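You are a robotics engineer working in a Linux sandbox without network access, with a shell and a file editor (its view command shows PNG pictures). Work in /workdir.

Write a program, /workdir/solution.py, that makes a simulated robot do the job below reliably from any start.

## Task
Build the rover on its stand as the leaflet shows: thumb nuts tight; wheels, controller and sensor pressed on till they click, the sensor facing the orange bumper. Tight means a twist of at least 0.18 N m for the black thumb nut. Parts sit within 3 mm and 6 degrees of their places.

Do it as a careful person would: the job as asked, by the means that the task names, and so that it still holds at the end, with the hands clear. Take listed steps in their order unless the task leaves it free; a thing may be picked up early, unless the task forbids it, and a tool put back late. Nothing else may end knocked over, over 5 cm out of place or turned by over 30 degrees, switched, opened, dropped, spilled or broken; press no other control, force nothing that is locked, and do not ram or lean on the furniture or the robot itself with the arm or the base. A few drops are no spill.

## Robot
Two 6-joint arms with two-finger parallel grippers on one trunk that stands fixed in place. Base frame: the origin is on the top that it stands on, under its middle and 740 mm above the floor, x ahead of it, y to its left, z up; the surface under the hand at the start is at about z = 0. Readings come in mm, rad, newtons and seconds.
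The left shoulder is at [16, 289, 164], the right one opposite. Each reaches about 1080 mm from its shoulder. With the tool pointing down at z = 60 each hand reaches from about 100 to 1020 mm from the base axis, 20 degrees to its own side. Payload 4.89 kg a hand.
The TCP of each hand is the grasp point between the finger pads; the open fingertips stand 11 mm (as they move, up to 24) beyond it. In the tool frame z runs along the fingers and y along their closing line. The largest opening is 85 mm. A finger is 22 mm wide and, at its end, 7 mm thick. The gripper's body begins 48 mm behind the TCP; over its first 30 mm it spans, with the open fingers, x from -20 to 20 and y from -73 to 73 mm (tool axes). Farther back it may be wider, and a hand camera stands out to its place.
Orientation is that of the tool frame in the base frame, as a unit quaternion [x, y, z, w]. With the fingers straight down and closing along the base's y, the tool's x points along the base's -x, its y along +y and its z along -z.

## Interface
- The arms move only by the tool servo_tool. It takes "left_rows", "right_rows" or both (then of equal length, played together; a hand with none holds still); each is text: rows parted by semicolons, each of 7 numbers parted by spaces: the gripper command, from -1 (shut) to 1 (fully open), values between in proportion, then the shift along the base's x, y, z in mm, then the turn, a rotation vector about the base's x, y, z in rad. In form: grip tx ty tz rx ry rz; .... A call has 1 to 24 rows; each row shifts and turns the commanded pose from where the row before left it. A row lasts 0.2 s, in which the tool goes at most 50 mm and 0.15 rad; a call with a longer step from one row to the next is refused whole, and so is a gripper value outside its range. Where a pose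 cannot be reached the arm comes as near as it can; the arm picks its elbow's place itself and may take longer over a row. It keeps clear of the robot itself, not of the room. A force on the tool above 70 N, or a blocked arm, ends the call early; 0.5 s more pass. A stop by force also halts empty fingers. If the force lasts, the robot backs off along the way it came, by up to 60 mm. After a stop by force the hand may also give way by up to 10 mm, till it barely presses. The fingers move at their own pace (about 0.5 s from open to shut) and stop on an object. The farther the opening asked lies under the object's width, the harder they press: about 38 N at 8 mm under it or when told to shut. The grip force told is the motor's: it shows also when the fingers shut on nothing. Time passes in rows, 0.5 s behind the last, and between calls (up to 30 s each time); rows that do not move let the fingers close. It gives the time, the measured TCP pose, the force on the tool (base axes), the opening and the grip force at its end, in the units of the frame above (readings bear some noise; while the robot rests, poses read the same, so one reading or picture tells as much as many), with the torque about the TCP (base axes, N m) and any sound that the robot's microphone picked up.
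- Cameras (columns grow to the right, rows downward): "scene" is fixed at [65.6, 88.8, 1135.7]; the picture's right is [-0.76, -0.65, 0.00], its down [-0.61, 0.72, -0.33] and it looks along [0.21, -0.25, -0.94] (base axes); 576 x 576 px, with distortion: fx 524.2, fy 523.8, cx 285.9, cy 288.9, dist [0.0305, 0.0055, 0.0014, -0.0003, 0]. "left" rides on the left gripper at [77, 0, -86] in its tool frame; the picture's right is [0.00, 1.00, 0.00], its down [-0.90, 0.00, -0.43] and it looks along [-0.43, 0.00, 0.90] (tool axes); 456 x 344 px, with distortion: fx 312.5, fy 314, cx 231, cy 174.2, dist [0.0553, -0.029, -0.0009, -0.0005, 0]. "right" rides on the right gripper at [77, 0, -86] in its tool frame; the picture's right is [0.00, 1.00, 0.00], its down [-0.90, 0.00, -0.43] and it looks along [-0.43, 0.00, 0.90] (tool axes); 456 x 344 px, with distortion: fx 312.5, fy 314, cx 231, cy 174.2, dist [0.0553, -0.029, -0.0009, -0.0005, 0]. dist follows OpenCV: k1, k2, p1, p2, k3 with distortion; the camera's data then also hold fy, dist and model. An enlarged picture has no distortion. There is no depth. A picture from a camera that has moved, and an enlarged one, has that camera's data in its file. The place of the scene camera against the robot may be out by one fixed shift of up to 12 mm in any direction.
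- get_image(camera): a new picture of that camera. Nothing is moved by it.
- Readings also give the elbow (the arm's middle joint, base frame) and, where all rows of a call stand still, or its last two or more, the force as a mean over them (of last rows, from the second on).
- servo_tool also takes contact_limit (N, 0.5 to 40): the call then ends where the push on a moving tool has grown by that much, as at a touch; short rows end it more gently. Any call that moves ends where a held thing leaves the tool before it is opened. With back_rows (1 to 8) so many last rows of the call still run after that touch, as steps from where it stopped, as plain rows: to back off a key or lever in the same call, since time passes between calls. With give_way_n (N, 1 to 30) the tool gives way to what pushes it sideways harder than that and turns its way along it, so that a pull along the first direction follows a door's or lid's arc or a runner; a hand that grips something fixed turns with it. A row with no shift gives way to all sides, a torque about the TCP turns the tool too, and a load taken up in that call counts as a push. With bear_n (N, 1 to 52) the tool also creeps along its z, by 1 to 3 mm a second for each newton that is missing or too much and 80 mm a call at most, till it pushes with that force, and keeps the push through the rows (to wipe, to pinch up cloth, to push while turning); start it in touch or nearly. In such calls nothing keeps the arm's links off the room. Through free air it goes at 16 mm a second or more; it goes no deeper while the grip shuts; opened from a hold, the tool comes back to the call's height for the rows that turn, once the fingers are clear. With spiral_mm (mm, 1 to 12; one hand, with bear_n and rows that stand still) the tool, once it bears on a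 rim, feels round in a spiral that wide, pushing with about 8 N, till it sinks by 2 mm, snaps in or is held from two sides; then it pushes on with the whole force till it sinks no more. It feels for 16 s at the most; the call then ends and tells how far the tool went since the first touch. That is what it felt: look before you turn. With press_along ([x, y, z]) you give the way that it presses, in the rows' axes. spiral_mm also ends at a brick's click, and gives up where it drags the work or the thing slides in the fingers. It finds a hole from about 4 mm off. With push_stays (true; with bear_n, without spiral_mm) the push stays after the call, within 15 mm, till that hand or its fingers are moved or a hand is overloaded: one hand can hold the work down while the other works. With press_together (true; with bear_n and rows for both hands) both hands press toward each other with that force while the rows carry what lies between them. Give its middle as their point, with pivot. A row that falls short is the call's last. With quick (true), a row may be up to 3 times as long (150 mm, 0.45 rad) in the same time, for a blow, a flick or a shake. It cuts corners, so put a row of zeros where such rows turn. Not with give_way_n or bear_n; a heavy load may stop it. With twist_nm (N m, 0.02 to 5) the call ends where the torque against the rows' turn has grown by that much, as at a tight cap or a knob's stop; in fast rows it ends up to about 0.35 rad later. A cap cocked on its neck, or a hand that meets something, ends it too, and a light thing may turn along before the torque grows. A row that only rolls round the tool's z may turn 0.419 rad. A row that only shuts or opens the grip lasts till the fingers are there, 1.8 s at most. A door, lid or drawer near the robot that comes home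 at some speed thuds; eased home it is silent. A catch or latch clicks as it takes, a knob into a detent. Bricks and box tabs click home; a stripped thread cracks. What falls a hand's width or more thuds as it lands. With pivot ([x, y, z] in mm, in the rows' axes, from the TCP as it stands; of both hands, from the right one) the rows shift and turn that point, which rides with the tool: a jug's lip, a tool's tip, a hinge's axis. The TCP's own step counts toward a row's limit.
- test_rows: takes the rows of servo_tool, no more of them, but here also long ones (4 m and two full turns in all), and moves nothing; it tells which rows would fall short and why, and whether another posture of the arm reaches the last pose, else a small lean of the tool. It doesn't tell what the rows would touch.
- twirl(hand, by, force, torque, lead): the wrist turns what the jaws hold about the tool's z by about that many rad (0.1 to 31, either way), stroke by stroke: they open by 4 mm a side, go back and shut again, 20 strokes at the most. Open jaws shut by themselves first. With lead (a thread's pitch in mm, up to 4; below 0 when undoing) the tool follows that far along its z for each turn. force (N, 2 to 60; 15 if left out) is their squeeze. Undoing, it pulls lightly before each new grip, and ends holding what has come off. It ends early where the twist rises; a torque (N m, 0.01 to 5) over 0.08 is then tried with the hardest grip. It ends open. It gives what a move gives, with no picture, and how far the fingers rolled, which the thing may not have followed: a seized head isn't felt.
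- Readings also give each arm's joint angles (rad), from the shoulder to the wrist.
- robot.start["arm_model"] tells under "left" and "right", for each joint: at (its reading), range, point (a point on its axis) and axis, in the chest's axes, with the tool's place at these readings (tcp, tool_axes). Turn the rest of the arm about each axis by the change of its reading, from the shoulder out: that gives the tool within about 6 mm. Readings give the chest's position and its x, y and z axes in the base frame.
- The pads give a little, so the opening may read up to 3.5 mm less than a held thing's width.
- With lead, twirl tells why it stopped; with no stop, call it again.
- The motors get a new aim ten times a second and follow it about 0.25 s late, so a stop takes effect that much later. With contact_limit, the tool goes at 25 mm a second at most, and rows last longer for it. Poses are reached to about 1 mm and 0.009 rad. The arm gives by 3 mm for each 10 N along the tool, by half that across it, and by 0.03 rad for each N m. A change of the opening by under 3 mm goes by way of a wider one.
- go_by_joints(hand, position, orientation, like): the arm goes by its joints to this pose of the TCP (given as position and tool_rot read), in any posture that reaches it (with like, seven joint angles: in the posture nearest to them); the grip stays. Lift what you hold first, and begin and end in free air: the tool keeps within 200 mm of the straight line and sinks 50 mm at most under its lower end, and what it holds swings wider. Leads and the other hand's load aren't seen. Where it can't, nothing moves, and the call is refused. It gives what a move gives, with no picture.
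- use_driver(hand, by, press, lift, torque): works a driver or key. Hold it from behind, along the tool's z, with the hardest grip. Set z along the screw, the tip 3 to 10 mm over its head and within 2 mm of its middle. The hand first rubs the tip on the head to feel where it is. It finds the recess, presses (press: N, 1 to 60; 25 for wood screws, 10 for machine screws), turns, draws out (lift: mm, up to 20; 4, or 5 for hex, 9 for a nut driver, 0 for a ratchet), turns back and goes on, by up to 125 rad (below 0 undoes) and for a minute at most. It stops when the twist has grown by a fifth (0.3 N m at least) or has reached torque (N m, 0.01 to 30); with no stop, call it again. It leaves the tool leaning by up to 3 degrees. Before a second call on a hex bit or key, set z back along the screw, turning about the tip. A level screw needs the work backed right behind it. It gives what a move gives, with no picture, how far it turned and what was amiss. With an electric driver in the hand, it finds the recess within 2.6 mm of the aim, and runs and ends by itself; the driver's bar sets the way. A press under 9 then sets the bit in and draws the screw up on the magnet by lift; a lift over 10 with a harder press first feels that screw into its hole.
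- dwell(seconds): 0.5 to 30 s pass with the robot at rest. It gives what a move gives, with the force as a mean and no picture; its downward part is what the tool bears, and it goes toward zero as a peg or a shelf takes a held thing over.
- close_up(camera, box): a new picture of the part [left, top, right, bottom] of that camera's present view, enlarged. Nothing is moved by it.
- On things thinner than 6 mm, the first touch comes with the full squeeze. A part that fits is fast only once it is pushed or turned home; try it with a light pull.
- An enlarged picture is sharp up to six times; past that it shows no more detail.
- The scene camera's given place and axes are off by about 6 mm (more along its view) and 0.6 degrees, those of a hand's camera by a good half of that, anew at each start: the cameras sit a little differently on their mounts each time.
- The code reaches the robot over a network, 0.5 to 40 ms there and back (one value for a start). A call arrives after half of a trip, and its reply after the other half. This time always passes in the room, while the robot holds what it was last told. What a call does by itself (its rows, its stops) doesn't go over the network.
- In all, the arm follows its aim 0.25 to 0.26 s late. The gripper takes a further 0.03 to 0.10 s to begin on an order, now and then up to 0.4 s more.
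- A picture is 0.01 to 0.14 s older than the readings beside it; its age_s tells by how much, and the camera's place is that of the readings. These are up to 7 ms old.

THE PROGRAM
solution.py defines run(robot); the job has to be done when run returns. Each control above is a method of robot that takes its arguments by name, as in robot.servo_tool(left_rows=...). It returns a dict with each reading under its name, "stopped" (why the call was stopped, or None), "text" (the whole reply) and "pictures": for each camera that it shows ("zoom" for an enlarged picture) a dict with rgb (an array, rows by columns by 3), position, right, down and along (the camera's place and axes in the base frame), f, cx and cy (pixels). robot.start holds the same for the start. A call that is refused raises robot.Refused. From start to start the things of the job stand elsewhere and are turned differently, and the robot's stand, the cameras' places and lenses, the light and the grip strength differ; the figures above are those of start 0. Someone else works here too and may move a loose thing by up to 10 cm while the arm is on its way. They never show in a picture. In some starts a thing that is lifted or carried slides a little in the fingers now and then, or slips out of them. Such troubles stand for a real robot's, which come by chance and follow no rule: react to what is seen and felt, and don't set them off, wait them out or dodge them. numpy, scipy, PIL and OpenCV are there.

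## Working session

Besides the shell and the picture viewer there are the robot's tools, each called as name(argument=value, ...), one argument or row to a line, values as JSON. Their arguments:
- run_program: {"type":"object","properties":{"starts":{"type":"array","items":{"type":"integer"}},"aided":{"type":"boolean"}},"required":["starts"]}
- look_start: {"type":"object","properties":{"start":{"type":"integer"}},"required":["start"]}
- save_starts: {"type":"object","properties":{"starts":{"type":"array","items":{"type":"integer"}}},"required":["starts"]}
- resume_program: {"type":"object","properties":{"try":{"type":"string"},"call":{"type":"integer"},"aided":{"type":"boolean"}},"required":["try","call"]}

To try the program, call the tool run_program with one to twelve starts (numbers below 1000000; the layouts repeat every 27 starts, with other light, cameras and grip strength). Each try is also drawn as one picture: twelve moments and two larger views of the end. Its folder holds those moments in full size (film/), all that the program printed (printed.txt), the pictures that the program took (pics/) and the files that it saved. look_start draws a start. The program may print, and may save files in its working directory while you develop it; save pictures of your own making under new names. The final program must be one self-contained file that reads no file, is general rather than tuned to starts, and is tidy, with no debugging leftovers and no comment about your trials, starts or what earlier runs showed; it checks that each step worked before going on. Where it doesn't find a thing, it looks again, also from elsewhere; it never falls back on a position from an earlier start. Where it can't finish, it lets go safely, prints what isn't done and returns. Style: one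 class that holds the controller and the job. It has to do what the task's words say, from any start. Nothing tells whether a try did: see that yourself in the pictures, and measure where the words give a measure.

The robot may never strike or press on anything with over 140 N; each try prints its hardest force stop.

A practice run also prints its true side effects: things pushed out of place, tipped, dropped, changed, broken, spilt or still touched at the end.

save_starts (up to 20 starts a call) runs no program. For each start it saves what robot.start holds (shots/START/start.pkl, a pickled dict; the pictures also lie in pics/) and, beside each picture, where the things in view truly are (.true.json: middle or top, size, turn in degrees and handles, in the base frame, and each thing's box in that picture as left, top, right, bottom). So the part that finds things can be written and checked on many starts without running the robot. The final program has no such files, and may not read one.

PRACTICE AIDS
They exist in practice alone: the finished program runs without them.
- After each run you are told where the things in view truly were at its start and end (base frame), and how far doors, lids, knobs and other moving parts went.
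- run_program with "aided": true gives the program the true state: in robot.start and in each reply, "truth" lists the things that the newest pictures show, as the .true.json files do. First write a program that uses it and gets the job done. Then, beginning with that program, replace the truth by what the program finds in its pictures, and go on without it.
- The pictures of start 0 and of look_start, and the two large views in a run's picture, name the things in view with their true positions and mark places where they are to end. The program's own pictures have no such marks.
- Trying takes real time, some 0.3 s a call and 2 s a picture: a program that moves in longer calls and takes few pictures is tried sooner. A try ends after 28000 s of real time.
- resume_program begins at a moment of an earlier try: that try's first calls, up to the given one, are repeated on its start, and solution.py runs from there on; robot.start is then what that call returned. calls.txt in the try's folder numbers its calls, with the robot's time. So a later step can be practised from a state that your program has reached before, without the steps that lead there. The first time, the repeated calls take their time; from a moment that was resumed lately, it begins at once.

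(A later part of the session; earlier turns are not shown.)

run_program(
  starts=[225,250,260,32,81,120],
)

```text
start 225: the program ran to its end; ended at 1385 s after 915 calls; force stops 0; side effects: none; picture: runs/037_start225/film.png
truly, at the start (base frame, mm): yellow gear motor middle [218.0, 191.0, 11.0], turned -13.0 degrees; yellow gear motor middle [217.0, 287.0, 11.0], turned 174.0 degrees; yellow gear motor middle [249.0, -76.0, 11.0], turned 3.0 degrees; yellow gear motor middle [365.0, -160.0, 11.0], turned -150.0 degrees; blue battery pack middle [361.0, 407.0, 10.0], turned -86.0 degrees; wooden deck middle [449.0, -346.0, 26.0], turned -89.0 degrees; white spacer middle [366.0, 153.0, 12.0], turned -90.0 degrees; white spacer middle [445.0, 110.0, 12.0], turned 33.0 degrees; white spacer middle [317.0, 213.0, 12.0], turned 71.0 degrees; white spacer middle [194.0, 397.0, 12.0], turned 47.0 degrees; rover wheel middle [127.0, 207.0, 34.0], turned 25.0 degrees; rover wheel middle [197.0, -250.0, 34.0], turned 15.0 degrees; rover wheel middle [213.0, -308.0, 34.0], turned -165.0 degrees; black thumb nut middle [185.0, -34.0, 9.0], turned -90.0 degrees; black thumb nut middle [142.0, 2.0, 9.0], turned -97.0 degrees; black thumb nut middle [452.0, -237.0, 9.0], turned 24.0 degrees
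truly, at the end (base frame, mm): blue battery pack middle [300.0, 49.0, 54.0], turned -90.0 degrees; wooden deck middle [300.0, 49.0, 93.0], turned -90.0 degrees; white spacer middle [389.0, 16.0, 55.0], turned 17.0 degrees; white spacer middle [211.0, 83.0, 55.0], turned 94.0 degrees; rover wheel middle [365.0, -23.0, 54.0], turned -180.0 degrees; rover wheel middle [365.0, 124.0, 54.0], turned 179.0 degrees; rover wheel middle [235.0, -24.0, 54.0], turned 0.0 degrees; rover wheel middle [234.0, 123.0, 54.0], turned -1.0 degrees; black thumb nut middle [389.0, 16.0, 80.0], turned -172.0 degrees; black thumb nut middle [389.0, 84.0, 80.0], turned 79.0 degrees; black thumb nut middle [211.0, 16.0, 80.0], turned -2.0 degrees; black thumb nut middle [211.0, 84.0, 80.0], turned 95.0 degrees; green controller middle [336.0, 50.0, 80.0], turned 90.0 degrees; distance sensor middle [268.0, 49.0, 125.0], turned -89.0 degrees; small stock bin middle [350.0, 580.0, 35.0], turned -90.0 degrees; small stock bin middle [350.0, -480.0, 35.0], turned -90.0 degrees

start 250: the program ran to its end; ended at 1533 s after 1058 calls; force stops 0; side effects: none; picture: runs/037_start250/film.png
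truly, at the start (base frame, mm): yellow gear motor middle [139.0, -38.0, 11.0], turned 34.0 degrees; yellow gear motor middle [139.0, 115.0, 11.0], turned -154.0 degrees; yellow gear motor middle [213.0, -143.0, 11.0], turned 17.0 degrees; yellow gear motor middle [252.0, -262.0, 11.0], turned 176.0 degrees; blue battery pack middle [309.0, 368.0, 10.0], turned -32.0 degrees; wooden deck middle [436.0, -386.0, 26.0], turned -71.0 degrees; white spacer middle [78.0, -20.0, 12.0], turned 88.0 degrees; white spacer middle [439.0, 203.0, 12.0], turned -19.0 degrees; white spacer middle [378.0, 257.0, 12.0], turned -143.0 degrees; white spacer middle [242.0, 182.0, 12.0], turned 27.0 degrees; rover wheel middle [193.0, 274.0, 34.0], turned 16.0 degrees; rover wheel middle [176.0, 331.0, 34.0], turned -164.0 degrees; rover wheel middle [140.0, -256.0, 34.0], turned -1.0 degrees; rover wheel middle [140.0, -316.0, 34.0], turned 179.0 degrees; black thumb nut middle [417.0, -258.0, 9.0], turned -64.0 degrees; black thumb nut middle [377.0, -151.0, 9.0], turned 152.0 degrees
truly, at the end (base frame, mm): wooden deck middle [300.0, -50.0, 93.0], turned -90.0 degrees; rover wheel middle [235.0, 23.0, 54.0], turned 1.0 degrees; rover wheel middle [366.0, 24.0, 54.0], turned -180.0 degrees; rover wheel middle [234.0, -123.0, 54.0], turned -1.0 degrees; rover wheel middle [365.0, -123.0, 54.0], turned 180.0 degrees; black thumb nut middle [211.0, -84.0, 80.0], turned -92.0 degrees; black thumb nut middle [389.0, -16.0, 80.0], turned 24.0 degrees; black thumb nut middle [389.0, -84.0, 80.0], turned 16.0 degrees; black thumb nut middle [211.0, -16.0, 80.0], turned 13.0 degrees; green controller middle [336.0, -50.0, 80.0], turned 90.0 degrees; distance sensor middle [268.0, -50.0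, 125.0], turned -90.0 degrees; small stock bin middle [350.0, -580.0, 35.0], turned -90.0 degrees; small stock bin middle [350.0, 480.0, 35.0], turned -90.0 degrees

start 260: the program ran to its end; ended at 1646 s after 1170 calls; force stops 0; side effects: none; picture: runs/037_start260/film.png
truly, at the start (base frame, mm): yellow gear motor middle [257.0, 64.0, 11.0], turned -23.0 degrees; yellow gear motor middle [74.0, 122.0, 11.0], turned 151.0 degrees; yellow gear motor middle [251.0, -196.0, 11.0], turned -3.0 degrees; yellow gear motor middle [120.0, -241.0, 11.0], turned 168.0 degrees; blue battery pack middle [373.0, 38.0, 10.0], turned -154.0 degrees; wooden deck middle [409.0, -436.0, 26.0], turned -89.0 degrees; white spacer middle [1.0, 178.0, 12.0], turned -66.0 degrees; white spacer middle [470.0, 159.0, 12.0], turned 98.0 degrees; white spacer middle [162.0, 283.0, 12.0], turned 141.0 degrees; white spacer middle [189.0, 346.0, 12.0], turned -165.0 degrees; rover wheel middle [299.0, 183.0, 34.0], turned -13.0 degrees; rover wheel middle [312.0, 242.0, 34.0], turned 167.0 degrees; rover wheel middle [171.0, -333.0, 34.0], turned 2.0 degrees; rover wheel middle [176.0, -370.0, 30.0], turned 162.0 degrees; black thumb nut middle [190.0, -147.0, 9.0], turned -91.0 degrees; black thumb nut middle [392.0, -273.0, 9.0], turned 90.0 degrees
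truly, at the end (base frame, mm): wooden deck middle [251.0, -50.0, 93.0], turned -90.0 degrees; white spacer middle [162.0, -84.0, 55.0], turned 80.0 degrees; rover wheel middle [185.0, 23.0, 54.0], turned 0.0 degrees; rover wheel middle [185.0, -123.0, 54.0], turned 0.0 degrees; rover wheel middle [316.0, -123.0, 54.0], turned 0.0 degrees; rover wheel middle [316.0, 24.0, 54.0], turned -4.0 degrees; black thumb nut middle [161.0, -16.0, 80.0], turned 174.0 degrees; black thumb nut middle [161.0, -84.0, 80.0], turned 59.0 degrees; black thumb nut middle [339.0, -16.0, 80.0], turned 42.0 degrees; black thumb nut middle [339.0, -84.0, 80.0], turned -81.0 degrees; green controller middle [287.0, -50.0, 80.0], turned 90.0 degrees; distance sensor middle [219.0, -50.0, 125.0], turned -90.0 degrees; small stock bin middle [300.0, -580.0, 35.0], turned -90.0 degrees; small stock bin middle [300.0, 480.0, 35.0], turned -90.0 degrees

start 32: the program ran to its end; ended at 554 s after 520 calls; force stops 0; side effects: none; picture: runs/037_start32/film.png
truly, at the start (base frame, mm): yellow gear motor middle [312.0, 82.0, 11.0], turned -32.0 degrees; yellow gear motor middle [220.0, 125.0, 11.0], turned -147.0 degrees; yellow gear motor middle [360.0, -272.0, 11.0], turned -175.0 degrees; blue battery pack middle [111.0, 147.0, 10.0], turned 17.0 degrees; wooden deck middle [400.0, -424.0, 26.0], turned 76.0 degrees; white spacer middle [392.0, 272.0, 12.0], turned -81.0 degrees; white spacer middle [418.0, -219.0, 12.0], turned -172.0 degrees; white spacer middle [307.0, -172.0, 12.0], turned -77.0 degrees; rover wheel middle [172.0, 298.0, 34.0], turned -172.0 degrees; rover wheel middle [217.0, -333.0, 34.0], turned 6.0 degrees; rover wheel middle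 [223.0, -393.0, 34.0], turned -174.0 degrees; black thumb nut middle [359.0, 163.0, 9.0], turned -163.0 degrees; black thumb nut middle [285.0, -239.0, 9.0], turned -169.0 degrees; distance sensor middle [404.0, 369.0, 14.0], turned -150.0 degrees; leaflet middle [617.0, -82.0, 133.0], turned -85.0 degrees; rover base middle [296.0, -50.0, 59.0], turned -90.0 degrees
truly, at the end (base frame, mm): yellow gear motor middle [346.0, 6.0, 55.0], turned -180.0 degrees; yellow gear motor middle [346.0, -106.0, 55.0], turned 180.0 degrees; blue battery pack middle [301.0, -51.0, 54.0], turned -90.0 degrees; wooden deck middle [400.0, -424.0, 26.0], turned 76.0 degrees; white spacer middle [392.0, 272.0, 12.0], turned -81.0 degrees; rover wheel middle [181.0, 238.0, 34.0], turned 8.0 degrees; rover wheel middle [172.0, 298.0, 34.0], turned -172.0 degrees; rover wheel middle [217.0, -333.0, 34.0], turned 6.0 degrees; rover wheel middle [223.0, -393.0, 34.0], turned -174.0 degrees; black thumb nut middle [359.0, 163.0, 9.0], turned -163.0 degrees; black thumb nut middle [201.0, 107.0, 9.0], turned -175.0 degrees; black thumb nut middle [285.0, -239.0, 9.0], turned -169.0 degrees; distance sensor middle [404.0, 369.0, 14.0], turned -150.0 degrees; small stock bin middle [350.0, -580.0, 35.0], turned -90.0 degrees; small stock bin middle [350.0, 480.0, 35.0], turned -90.0 degrees

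start 81: the program ran to its end; ended at 1641 s after 1174 calls; force stops 0; side effects: none; picture: runs/037_start81/film.png
truly, at the start (base frame, mm): yellow gear motor middle [240.0, 36.0, 11.0], turned 24.0 degrees; yellow gear motor middle [128.0, 111.0, 11.0], turned -149.0 degrees; yellow gear motor middle [218.0, -186.0, 11.0], turned -9.0 degrees; yellow gear motor middle [328.0, -260.0, 11.0], turned -166.0 degrees; blue battery pack middle [439.0, 60.0, 10.0], turned -171.0 degrees; wooden deck middle [397.0, -385.0, 26.0], turned -77.0 degrees; white spacer middle [402.0, 179.0, 12.0], turned -129.0 degrees; white spacer middle [224.0, 206.0, 12.0], turned 14.0 degrees; white spacer middle [479.0, 172.0, 12.0], turned -176.0 degrees; white spacer middle [344.0, 394.0, 12.0], turned 92.0 degrees; rover wheel middle [119.0, 230.0, 34.0], turned 3.0 degrees; rover wheel middle [116.0, 290.0, 34.0], turned -177.0 degrees; rover wheel middle [179.0, -374.0, 34.0], turned -166.0 degrees; black thumb nut middle [170.0, -64.0, 9.0], turned 168.0 degrees; black thumb nut middle [243.0, -446.0, 9.0], turned 146.0 degrees; black thumb nut middle [430.0, -194.0, 9.0], turned -100.0 degrees
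truly, at the end (base frame, mm): blue battery pack middle [301.0, -50.0, 54.0], turned 91.0 degrees; wooden deck middle [300.0, -51.0, 93.0], turned -90.0 degrees; white spacer middle [211.0, -16.0, 55.0], turned -129.0 degrees; rover wheel middle [234.0, -123.0, 54.0], turned -180.0 degrees; rover wheel middle [366.0, -123.0, 54.0], turned 0.0 degrees; rover wheel middle [234.0, 23.0, 54.0], turned 178.0 degrees; rover wheel middle [365.0, 24.0, 54.0], turned 0.0 degrees; black thumb nut middle [390.0, -83.0, 80.0], turned 120.0 degrees; black thumb nut middle [389.0, -15.0, 80.0], turned 149.0 degrees; black thumb nut middle [211.0, -16.0, 80.0], turned -131.0 degrees; black thumb nut middle [212.0, -84.0, 80.0], turned 131.0 degrees; green controller middle [336.0, -50.0, 80.0], turned 90.0 degrees; distance sensor middle [267.0, -51.0, 125.0], turned -90.0 degrees; small stock bin middle [350.0, -580.0, 35.0], turned -90.0 degrees; small stock bin middle [350.0, 480.0, 35.0], turned -90.0 degrees

start 120: the program ran to its end; ended at 1444 s after 1040 calls; force stops 0; side effects: none; picture: runs/037_start120/film.png
truly, at the start (base frame, mm): yellow gear motor middle [291.0, 168.0, 11.0], turned -21.0 degrees; yellow gear motor middle [200.0, 197.0, 11.0], turned 177.0 degrees; yellow gear motor middle [238.0, -40.0, 11.0], turned 5.0 degrees; yellow gear motor middle [113.0, -25.0, 11.0], turned 180.0 degrees; blue battery pack middle [127.0, 197.0, 10.0], turned -169.0 degrees; wooden deck middle [507.0, -292.0, 26.0], turned -81.0 degrees; white spacer middle [148.0, 90.0, 12.0], turned 62.0 degrees; white spacer middle [197.0, 140.0, 12.0], turned 109.0 degrees; white spacer middle [495.0, 292.0, 12.0], turned 136.0 degrees; white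 spacer middle [397.0, 206.0, 12.0], turned 108.0 degrees; rover wheel middle [228.0, 323.0, 34.0], turned 7.0 degrees; rover wheel middle [221.0, 382.0, 34.0], turned -173.0 degrees; rover wheel middle [311.0, -212.0, 34.0], turned -1.0 degrees; rover wheel middle [311.0, -272.0, 34.0], turned 179.0 degrees; black thumb nut middle [423.0, -77.0, 9.0], turned -112.0 degrees; black thumb nut middle [445.0, 227.0, 9.0], turned 158.0 degrees
truly, at the end (base frame, mm): wooden deck middle [301.0, 50.0, 93.0], turned -90.0 degrees; white spacer middle [389.0, 17.0, 55.0], turned 158.0 degrees; white spacer middle [389.0, 85.0, 55.0], turned 92.0 degrees; rover wheel middle [367.0, -23.0, 54.0], turned 180.0 degrees; rover wheel middle [366.0, 124.0, 54.0], turned -178.0 degrees; rover wheel middle [235.0, -23.0, 54.0], turned 0.0 degrees; rover wheel middle [235.0, 124.0, 54.0], turned 0.0 degrees; black thumb nut middle [211.0, 16.0, 80.0], turned -124.0 degrees; black thumb nut middle [211.0, 84.0, 80.0], turned 48.0 degrees; black thumb nut middle [389.0, 16.0, 80.0], turned -21.0 degrees; black thumb nut middle [389.0, 84.0, 80.0], turned -137.0 degrees; green controller middle [337.0, 50.0, 80.0], turned -90.0 degrees; distance sensor middle [269.0, 50.0, 125.0], turned -90.0 degrees; small stock bin middle [350.0, 580.0, 35.0], turned -90.0 degrees; small stock bin middle [350.0, -480.0, 35.0], turned -90.0 degrees
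```

```bash
cd /workdir && ./st.sh 037; ./lg.sh 037_start32 | tail -60; cat st.sh lg.sh
```

```text
037_start120 done=20 t=1438 search=0 forced=1 left=0 hard=0 short=0 
037_start225 done=20 t=1380 search=1 forced=0 left=0 hard=0 short=0 
037_start250 done=20 t=1527 search=0 forced=0 left=0 hard=0 short=1 
037_start260 done=20 t=1638 search=3 forced=0 left=0 hard=0 short=3 
037_start32 done=6 t=541 search=2 forced=1 left=0 hard=0 short=0 [541] FAILED front right spacer 
037_start81 done=20 t=1636 search=3 forced=1 left=1 hard=0 short=0 
[31] cal left True [ 3.32  1.96 -4.86 -0.03  0.22  0.08] [300.62 -50.18  44.11   0.     0.     0.06]
[90] cal right True [-0.55  1.52  0.03 -0.23  0.11 -0.05] [299.94 -51.17  43.83   0.    -0.     0.02]
[112] SAVED survey call 129
[116] PLAN battery left cost 0.6 from [112. 147.   9.] lean 0 0 roll -22 48 tcp [-0.   0.  16.5] w 37 51 45
A battery is not where it should be; looking for it.
[135] SEARCH battery [111.77 146.39   9.37]
[150]   locate battery o2 [ 78.59 224.56   9.39   1.23   1.63 103.35] up [-0.    0.03  1.  ] a0.71 s1.00 242
[224] PLAN battery left cost 3.0 from [ 79. 225.  10.] lean 15 15 roll 156 55 tcp [-5.3  0.  19.8] w 37 51 45
[244]   grip o6 a0.99 s0.89 [-0.25 -0.34  0.04] [-0.02  0.05 -0.04]
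[254]    in gap -0.0 [-5.1 -0.4 29.4] F [-2.3, 3.3, 6.3] T [-0.01, 0.08, -0.09] o 36.5 33.6
[258]   seat o8 a0.92 s1.00 [ 0.99 -0.84 -0.3 ] [-0.12  0.47  0.05]
[258] DONE battery
[258] PLAN motor left cost 0.8 from [223. 120.  11.] lean 0 0 roll -106 54 tcp [-17.5   0.   17.7] w 18.7 32.7 26.7
[283]   grip o10 a0.89 s0.93 [ 0.41 -0.22 -0.06] [ 0.02 -0.05  0.19]
[292]    in gap -0.3 [-27.7 -50.7  28.9] F [-0.9, 1.6, 5.9] T [0.05, 0.1, 0.02] o 19.0 33.6
[296]   seat o12 a0.90 s1.00 [ 0.19 -0.37  0.21] [-0.09  0.32 -0.12]
[296] DONE front left motor
[296] PLAN motor left cost 0.5 from [310.  77.  11.] lean 0 0 roll 4 47 tcp [-17.5   0.  -17.7] w 18.7 32.7 26.7
[313]   grip o14 a0.95 s0.92 [-0.06 -0.36 -0.16] [ 0.02 -0.25 -0.1 ]
[319]    in gap -0.5 [-28.1  51.3  27.7] F [0.6, 0.7, 7.2] T [-0.02, 0.08, 0.0] o 18.7 33.4
[324]   seat o16 a0.96 s1.00 [-0.96 -0.18  0.29] [ 0.21 -0.08  0.03]
[324] DONE front right motor
[328] PLAN motor right cost 1.2 from [ 359. -268.   11.] lean 0 0 roll 1 -31 tcp [-17.5   0.  -17.7] w 18.7 32.7 26.7
[344]   grip o18 a0.92 s0.76 [ 0.09 -0.16 -0.01] [ 0.   -0.27 -0.28]
[351]    in gap -0.2 [ 27.8 -48.   28.5] F [-1.8, -2.1, 8.3] T [-0.02, -0.08, -0.05] o 18.9 34.0
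[355]   seat o20 a0.91 s1.00 [-0.83  1.23  0.39] [-0.51 -0.83 -0.32]
[355] DONE rear left motor
[355] PLAN motor right cost 1.3 from [127. -66.  11.] lean 0 0 roll 121 -42 tcp [-17.5   0.   17.7] w 18.7 32.7 26.7
[377]   grip o22 a0.89 s0.68 [-0.51 -0.18 -0.05] [ 0.   -0.08  0.18]
[385]    in gap -0.1 [27.  51.2 28.2] F [-2.2, -1.7, 7.8] T [-0.06, -0.03, -0.04] o 18.7 34.0
[390]   seat o24 a0.91 s1.00 [-0.05 -0.54  0.6 ] [ 0.32 -0.45  0.13]
[390] DONE rear right motor
[390] PLAN spacer right cost 2.1 from [ 308. -172.   11.] lean 0 0 roll 3 -74 tcp [-0.  -0.  25.8] w 15 29 23
[412]   grip o26 a0.92 s0.74 [ 0.27 -0.25  0.07] [ 0.03 -0.38  0.  ]
[423]    in gap 0.0 [-87.7 -33.   37.6] F [0.5, 0.0, 0.6] T [-0.01, -0.02, 0.02] o 14.6 33.8
[427]   seat o28 a0.95 s0.96 [0.22 0.36 0.23] [-0.26 -0.4  -0.  ]
[427] DONE front left spacer
[427] PLAN spacer right cost 2.0 from [ 419. -221.   11.] lean 0 0 roll -7 -21 tcp [-0.   0.  25.8] w 15 29 23
[449] FORCED DROP spacer [249. -92.  88.]
A spacer is not where it should be; looking for it.
[452] SEARCH spacer [233.27 -52.94  94.92]
[470]   locate spacer o30 [245.82 -67.86  50.18 -66.5  -69.9  -67.64] up [1.   0.   0.02] a0.95 s0.94 335
[502]   locate spacer o33 [245.61 -67.87  50.59 -67.92 -70.02 -65.61] up [ 1.   -0.03 -0.01] a0.94 s0.89 318
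[502] PLAN nut right cost 0.3 from [184.  25.   9.] lean 0 0 roll 68 -1 tcp [-0.   0.  20.3] w 26 40 34
[536]   grip o37 a0.94 s0.90 [-0.28 -0.3  -0.01] [-0.01 -0.   -0.  ]
[541] FAILED front right spacer
[541] SAVED fail call 518
cpu 106.364296134
#!/bin/sh
# st.sh batch : one line for each start
for d in runs/$1_start*; do f=$d/printed.txt; n=$(grep -c '\] DONE' $f); echo "$(basename $d) done=$n t=$(grep '^\[' $f | tail -1 | cut -d']' -f1 | tr -d '[') search=$(grep -c SEARCH $f) forced=$(grep -c FORCED $f) left=$(grep -c 'left the tool' $f) hard=$(grep -c 'passed its limit\|blocked' $f) short=$(grep -c SHORT $f) $(grep 'FAILED\|Error' $f | grep -v 'r=super' | cut -c1-80 | tr '\n' ' ')"; done
#!/bin/sh
# lg.sh run [from-regex]
grep -v '^$' runs/$1/printed.txt | grep -v 'chassis o\|sight o\|rivals\|spokes\|found \|   test:\|  weigh' | cut -c1-${W:-140} | awk -v pat="${2:-.}" '$0~pat{p=1} p'
```

```bash
cd /workdir && cat drv.py && wc -l src/*.py && ls
```

```text
import sys
sys.path.insert(0,'/workdir')
from dev import *
def run(robot):
    b=Dev2(robot); b.DROP=0.10
    try:
        ok=b.survey(); b.save('survey')
        for k,seat in enumerate(b.seats):
            if not b.fill(seat): b.save('fail'); return
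            if k in(8,9,13,17): b.save('seat%d'%k)
            if k==13: b.retest()
    except Exception:
        import traceback; traceback.print_exc(file=sys.stdout); b.save('fail')
    finally:
        for h in HANDS: b.park(h)
        print('cpu',time.process_time()); print('\n'*3000)
   217 src/a_head.py
   249 src/b_kit.py
   319 src/c_vision.py
   656 src/d_ctrl.py
   639 src/e_job.py
  2080 total
__pycache__
ba.py
build.sh
dev.py
dims1.py
dims2.py
dims3.py
drv.py
dv.py
e1.py
e2.py
e3.py
e4.py
e5.py
ed.py
eng.py
final.py
final.sh
geo.py
lg.sh
mont.py
pics
pl.py
rover.py
runs
shots
solution.py
src
st.sh
start0
t1.py
t10.py
t11.py
t12.py
t13.py
t14.py
t15.py
t16.py
t17.py
t18.py
t19.py
t2.py
t20.py
t21.py
t22.py
t23.py
t24.py
t25.py
t26.py
t27.py
t28.py
t29.py
t3.py
t30.py
t31.py
t32.py
t33.py
t34.py
t35.py
t36.py
t37.py
t38.py
t39.py
t4.py
t40.py
t41.py
t42.py
t43.py
t44.py
t45.py
t46.py
t47.py
t48.py
t49.py
t5.py
t50.py
t51.py
t52.py
t53.py
t54.py
t55.py
t56.py
t6.py
t7.py
t8.py
t9.py
tmp
v1.py
xcal.py
xlib.py
```

```bash
cd /workdir && cat src/e_job.py | sed -n 1,340p
```

```text
    # ------------------------------------------------------------ planning

    def crowding(self, tool, width, solids, gaps):
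        """A cost for how near the hand comes to things, and the widest of the finger gaps that fits."""
        shut = carry(tool, hand_points(width))
        if shut[:, 2].min() < 1.0 or distance_to(shut, solids) < -0.25:
            return np.inf, 0
        for rank, gap in enumerate(gaps):
            points = carry(tool, hand_points(min(width + gap, OPEN)))
            room = min(distance_to(points, solids), 6)
            if room > (2.0 if gap != gaps[-1] else 0.9):
                swept = np.concatenate([points - back * tool[:3, 2] for back in (0, LOOK_BACK / 2, LOOK_BACK)])
                return 0.7 * rank + (6 - room) ** 2 / 10 + self.intrusion(swept), min(width + gap, OPEN)
        return np.inf, 0

    @staticmethod
    def falls(holds, tools):
        """How far over the mat a part must be let go to keep the fingers off it, and a cost for that."""
        falls = np.maximum(1.5 - lowest_point(holds, tools), 0)
        return falls, np.where(falls < 7, 0.5 * falls, np.inf)

    def plans(self, part, holds, targets, way, tries=16):
        """Yields ways to take a part by one of the holds to one of the targets (pose, cost), the best first.

        A plan that the caller marks as refused at its "pick" or "place" end makes similar ones dearer.
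        """
        holds = [hold for hold in holds if -(part.pose @ hold.tool)[2, 2] > 0.45]
        if not holds or not targets:
            return
        names, solids = list(HANDS), self.solids(without=part)
        tools = np.array([hold.tool for hold in holds])
        picks, places = part.pose @ tools, np.array([target for target, _ in targets]) @ tools[:, None]
        costs = np.array([self.strain(hand, picks)[:, None] + self.strain(hand, places) + 0.3 * (hand in self.parked)
                          for hand in names])
        costs += np.array([hold.cost for hold in holds])[:, None] + [cost for _, cost in targets]
        falls, fall_costs = self.falls(holds, places)
        places[..., 2, 3] += falls
        costs += fall_costs
        for hand, tool in self.failed_grips:
            costs[names.index(hand)] += 3.0 * alike(picks, tool)[:, None]
        known = {}

        def crowding(tool, width, gaps):
            key = (np.round(tool * 100).astype(int).tobytes(), gaps)
            if key not in known:
                known[key] = self.crowding(tool, width, solids, gaps)
            return known[key]

        for _ in range(tries):
            best, least = SimpleNamespace(cost=np.inf), costs.min(2)
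            for h, k in zip(*np.unravel_index(least.argsort(axis=None), least.shape)):
                if least[h, k] >= best.cost or len(known) > 8000:
                    break
                at_pick, opening = crowding(picks[k], holds[k].width, (14, 6))
                for t in costs[h, k].argsort():
                    if costs[h, k, t] + at_pick >= best.cost:
                        break
                    at_place, release = crowding(places[k, t], holds[k].width, (8, 4))
                    if costs[h, k, t] + at_pick + at_place < best.cost:
                        best = SimpleNamespace(
                            cost=costs[h, k, t] + at_pick + at_place, hand=names[h], part=part, hold=tools[k],
                            grip=inverse(tools[k]), width=holds[k].width, opening=opening, release=release,
                            target=targets[t][0], fall=falls[k, t], way=way, refused=None, begun=False)
            if best.cost == np.inf:
                return
            yield best
            ends = picks[:, None] if best.refused == "pick" else places
            bad = (part.pose if best.refused == "pick" else best.target) @ best.hold
            costs[names.index(best.hand)] += np.where(alike(ends, bad, 8, 8), np.inf, 0.3 + 4.0 * alike(ends, bad))

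    def first_reachable(self, plans):
        """The first plan that the arm can carry out, or None."""
        for plan in plans:
            hand, pick, place = plan.hand, plan.part.pose @ plan.hold, shifted(plan.target @ plan.hold, plan.fall * Z)
            self.make_way(hand)
            lookout, raised = backed(pick, LOOK_BACK), shifted(pick, 10 * Z)
            there = self.route(hand, self.aim[hand], lookout) + [pick] * 6 + [raised]
            if not self.reachable(hand, there):
                plan.refused = "pick"
            elif any(self.reachable(hand, there[::3] + route + [place] * 6 + [backed(place, 50)])
                     for route in self.carrying_routes(plan, raised, shifted(place, -15 * plan.way))):
                return plan
            else:
                plan.refused = "place"
        return None

    def carrying_routes(self, plan, start, end):
        """Yields a route over bare mat and then a direct one."""
        for direct in (False, True):
            yield self.route(plan.hand, start, end, carry(plan.grip, SKINS[plan.part.kind]), direct)

    def way_out(self, plan, tool):
        """The sideways shift that frees a held part from under an overhang, so that it can be lifted."""
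        points = np.r_[carry(plan.part.pose, SKINS[plan.part.kind]), carry(tool, hand_points(plan.width))]
        solids = self.solids(without=plan.part)
        needed = min(1.0, distance_to(points + 3 * Z, solids) - 0.3)

        def room(shift):
            stops = [shift / 2 + 3 * Z] + [shift + rise * Z for rise in range(3, 70, 6)]
            return min(distance_to(points + stop, solids) for stop in stops)

        shifts = [0 * Z] + [size * heading(a) for size in (8, 16, 28, 45) for a in range(0, 360, 45)]
        return next((shift for shift in shifts if room(shift) >= needed), 0 * Z)

    def free_spots(self, part, away_from=(), count=4):
        """A few places on the mat, with their costs, where a part can be laid down and gripped again."""
        taken = (self.clutter > -20) | self.ground_wood | ~self.ground_seen
        for other in away_from:
            taken |= length((GROUND - other.pose[:3, 3])[..., :2]) < NEIGHBOURHOOD
        taken[cells(skin(self.solids(without=part), 5))] = True
        taken |= distance(placed([box((0, 0, -PLATE_HEIGHT), (220, 190, 9))], self.chassis)[0], GROUND) < 0
        room = ndimage.distance_transform_edt(~taken) * CELL - length(SKINS[part.kind][:, :2]).max()
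        reach = np.min([length(GROUND - base) for base in self.bases.values()], 0)
        cost = (np.maximum(0, 45 - room) / 6 + np.maximum(0, 330 - reach) / 15
                + np.maximum(0, 200 - GROUND[..., 0]) / 15 + length((GROUND - part.pose[:3, 3])[..., :2]) / 400)
        cost[room < 8] = np.inf
        spots = []
        while len(spots) < count and np.isfinite(cost.min()):
            best = np.unravel_index(cost.argmin(), cost.shape)
            spots.append((GROUND[best], cost[best]))
            cost[length(GROUND - GROUND[best]) < 80] = np.inf
        return spots

    def plan_regrasp(self, part, away_from=()):
        """A plan that lays a part down in the open, in a pose from which it is easily brought to its seat."""
        kind, tipped = part.kind, self.off_upright(part.kind, part.pose[2, :3]) > 45
        spots = self.free_spots(part, away_from, 6 if tipped else 4)
        if not spots:
            return None
        lying, costs = lying_poses(kind, spots)
        costs += sum(6.0 * alike(lying, earlier) for earlier in self.laid + [part.pose])
        holds = [hold for hold in grasps(kind) if abs(hold.tool[:3, 1]).max() > 0.999]
        tools = lying @ np.array([hold.tool for hold in holds])[:, None]
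        falls, fall_costs = self.falls(holds, tools)
        strains = np.array([self.strain(hand, tools) for hand in HANDS])
        strains += reduce(np.maximum, (self.intrusion(tools[..., None, :3, :] @ (*point, 1)) for point in WRIST_SWEEP))
        taking = np.where(falls < 0.5, strains, np.inf) + np.array([hold.cost for hold in holds])[:, None] + 4
        to_go = np.array([0.0 if self.off_upright(kind, where[2, :3]) < 1 else 40.0 for where in lying])
        for _ in range(2):
            leaving = (strains + fall_costs + costs + to_go).min(2, keepdims=True)
            to_go = np.minimum(to_go, (taking + leaving).min((0, 1)))
        repeats = sum(lying[:, 2, :3] @ earlier[2, :3] > 0.9 for earlier in self.laid)
        targets = list(zip(lying, costs + to_go + 5.0 * repeats * (to_go > 0)))
        return (self.first_reachable(self.plans(part, grasps(kind), targets, -Z))
                or self.first_reachable(self.plans(part, grasps(kind, spare=True), targets, -Z)))

    def off_upright(self, kind, up):
        """How far a part with this axis pointing up has to be tipped to go into the next seat of its kind."""
        seat = next(seat for seat in self.seats if seat.kind == kind and seat.part is None)
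        return angle(1, max(up @ target[2, :3] for target in same_poses(kind, seat.where)))

    def loose(self, kind):
        return [part for part in self.parts if part.kind == kind and part.seat is None]

    def begun(self, part, seat):
        """If a loose part stands in line with the seat and has entered it: its gap, and its pose when home."""
        way = self.chassis[:3, :3] @ seat.way
        homes = same_poses(seat.kind, self.chassis @ seat.where)
        home = min(homes, key=lambda each: length(turn_between(each, part.pose)))
        if KINDS[seat.kind].round:
            home = without_spin(home, part.pose)
        offset = (home - part.pose)[:3, 3]
        in_line = length(np.cross(offset, way)) < 2.5 and length(turn_between(home, part.pose)) < 5
        return (offset @ way, home) if in_line and offset @ way < seat.entry + 2 else None

    def plan_mounting(self, seat, parts):
        """A plan that takes one of the parts straight to the seat, or None."""
        targets = [(target, 0.0) for target in same_poses(seat.kind, self.chassis @ seat.where)]
        holds = [hold for hold in grasps(seat.kind) if seat.kind != "nut" or hold.tool[2, 2] < -0.999]
        way = self.chassis[:3, :3] @ seat.way
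        for part in parts:
            if self.begun(part, seat):
                plan = self.first_reachable(self.plans(part, holds, [(self.begun(part, seat)[1], 0.0)], way))
                if plan:
                    plan.begun = True
                return plan
        options = [next(self.plans(part, holds, targets, way), None) for part in parts]
        for option in sorted(filter(None, options), key=lambda plan: plan.cost):
            plan = self.first_reachable(self.plans(option.part, holds, targets, way))
            if plan:
                return plan
        return None

    def plan_detour(self, plan):
        """For a very awkward plan, a much easier one that first lays the part down in the open; else None."""
        if plan is None or plan.begun or plan.cost < AWKWARD + 4 * len(self.laid):
            return None
        detour = self.plan_regrasp(plan.part)
        return detour if detour and detour.cost < plan.cost - 10 else None

    def plan_clearing(self, parts, away_from=()):
        """A plan that lays one of the parts down in the open, or None. A nut on its thread stays there."""
        for part in parts:
            threaded = part.kind == "nut" and any(self.begun(part, seat) for seat in self.seats if seat.kind == "nut")
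            plan = None if threaded else self.plan_regrasp(part, away_from)
            if plan:
                return plan
        return None

    def neighbours(self, parts):
        """The other loose parts that lie close to these, the nearest first."""
        def nearness(other):
            return min(length(other.pose[:3, 3] - part.pose[:3, 3]) for part in parts)

        return sorted((other for other in self.parts if other.seat is None and 0 < nearness(other) < NEIGHBOURHOOD),
                      key=nearness)

    def in_the_way(self, seat):
        """The loose parts that lie on the chassis, or that would hinder the seat's wheel."""
        where, way = self.chassis @ seat.where, self.chassis[:3, :3] @ seat.way
        space = [solid for out in (0, 12) if seat.kind == "wheel"
                 for solid in placed(SHAPES[seat.kind], shifted(where, -out * way))]
        return [part for part in self.parts if part.seat is None and (
            part.pose[2, 3] > PLATE_HEIGHT and length(part.pose[:2, 3] - self.chassis[:2, 3]) < 125
            or any(distance_to(carry(part.pose, SKINS[part.kind]) + rise * Z, space) < 7.9 for rise in (0, 15, 30)))]

    # ------------------------------------------------------------ handling parts

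    def sight(self, hand, part):
        """Measures a loose part anew; tells whether it still lies about where it did."""
        view = self.picture(hand, carry(part.pose, SKINS[part.kind]))
        if view is None:
            return False
        view = self.among_things(view, part)
        fit = max((fit_pose([view], SHAPES[part.kind], part.pose, (4, 4, 0.1, 0.1, 0.1, 4), reaches)
                   for reaches in ((5, 3, 1.5, 0.8), (2, 1.5, 0.8))), key=quality)
        if KINDS[part.kind].round:
            fit = fit._replace(pose=without_spin(fit.pose, part.pose))
        fit = likeliest([view], part.kind, fit)
        self.trace("sight", view, part.kind, fit, part.pose)
        if fit.agreement < 0.62 or fit.shown < 0.25:
            return False
        part.pose = fit.pose
        return True

    def lose(self, hand, part, near):
        """Gives a part up as lost, takes the hand out of the way and looks for the part again."""
        print(f"A {part.kind} is not where it should be; looking for it.")
        self.held = None
        self.forget(part)
        self.lost.append((part.kind, near))
        self.move(hand, shifted(self.aim[hand], 50 * Z), 15)
        self.find_lost()

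    def dropped(self, plan):
        """Whether the part has left the fingers."""
        return (abs(self.reading[f"{plan.hand}_opening"] - plan.width + 1) > 3
                or "left the tool" in str(self.reading["stopped"]))

    def holds(self, plan):
        """Whether the hand still holds the part; if not, the part is looked for."""
        if self.dropped(plan):
            self.lose(plan.hand, plan.part, carry(self.aim[plan.hand], plan.grip[:3, 3]))
            return False
        return True

    def pick(self, plan):
        """Grips the plan's part; tells whether the hand then holds it."""
        hand, part, planned = plan.hand, plan.part, plan.part.pose
        self.opening[hand] = OPEN
        if not self.travel(hand, backed(planned @ plan.hold, LOOK_BACK)):
            self.failed_grips.append((hand, planned @ plan.hold))
            return False
        self.rest()
        if not self.sight(hand, part):
            self.failed_grips.append((hand, planned @ plan.hold))
            self.lose(hand, part, planned[:3, 3])
            return False
        tool = part.pose @ plan.hold
        cost, self.opening[hand] = self.crowding(tool, plan.width, self.solids(without=part), (14, 6))
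        if cost == np.inf or length(turn_between(planned, part.pose)) > 10:
            self.opening[hand] = OPEN
            return False
        near, opening = backed(tool, 45), self.opening[hand]
        gripped = (self.follow(hand, self.line(hand, self.aim[hand], near, 15) + [near])
                   and self.move(hand, tool, 5, contact_limit=8))
        if gripped:
            tool = self.settle(hand, tool, tool[:3, 2], 1.2)
            self.set_fingers(hand, max(plan.width - 12, 0))
            gripped = not self.dropped(plan)
        if not gripped:
            self.failed_grips.append((hand, tool))
            self.set_fingers(hand, opening)
            self.withdraw(hand, 50)
            self.lose(hand, part, part.pose[:3, 3])
            if self.missing(part.kind):
                self.add_part(part.kind, Fit(part.pose, 0.6, 1.0))
            return False
        grip = inverse(tool) @ part.pose
        plan.grip = shifted(grip, (inverse(plan.hold) - grip)[1, 3] * Y)
        self.held = part
        return plan.begun or self.lift(plan, tool)

    def lift(self, plan, tool):
        """Gently frees a gripped part from where it lies; tells whether the hand then holds it."""
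        hand, shift = plan.hand, self.way_out(plan, tool)
        for step in ([3 * Z, shift] if shift.any() else []) + [10 * Z]:
            self.move(hand, shifted(self.aim[hand], step), 4, contact_limit=6)
        return self.holds(plan)

    def withdraw(self, hand, by):
        self.move(hand, backed(self.aim[hand], by), 15)

    def release(self, plan):
        self.set_fingers(plan.hand, plan.release)
        self.held = None
        self.withdraw(plan.hand, 70)

    def settle(self, hand, goal, way, tolerance):
        """Nudges the tool till it truly stands on the line along way through the goal; gives its pose."""
        for attempt in range(4):
            tool = self.true_pose(hand)
            miss, twist = goal[:3, 3] - tool[:3, 3], turn_between(tool, goal)
            on_line = length(np.cross(miss, way)) < tolerance + 0.1 * attempt
            if attempt == 3 or length(miss) > 8 or (on_line and length(miss) < 1.2 and length(twist) < 0.3):
                return tool
            gain = 1.0 if length(miss) > 1.5 else 0.6
            self.move(hand, shifted(turned(self.aim[hand], twist * (length(twist) > 0.2)), gain * miss))
            self.rest()

    def check_chassis(self, hand):
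        """Measures the chassis anew, as it has some play on its stand; tells whether it was seen there."""
        view = self.picture(hand)
        if self.held is not None:
            view = view._replace(blockers=view.blockers + placed(SHAPES[self.held.kind], self.held.pose))
        shape = CHASSIS + [solid for part in self.parts if part.seat is not None
                           for solid in placed(SHAPES[part.kind], part.seat.where)]
        self.chassis = self.chassis_by_hand[hand]
        fit = fit_pose([view], shape, self.chassis, (0.3, 0.3, 0.02, 0.01, 0.01, 0.1), (2, 1.2, 0.8))
        self.trace("chassis", view, shape, fit, self.chassis)
        if fit.agreement > 0.5:
            self.chassis = turned(fit.pose, swing(fit.pose[:3, 2], Z))
        return fit.agreement > 0.5

    def check_grip(self, plan):
        """Measures how the part sits in the fingers, where it may have slid; tells whether that is sure."""
        kind = plan.part.kind
        view = self.among_things(self.picture(plan.hand, carry(self.aim[plan.hand] @ plan.grip, SKINS[kind]), 8))
        guess, tool_axes = view.tool @ plan.grip, view.tool[:3, :3]
```

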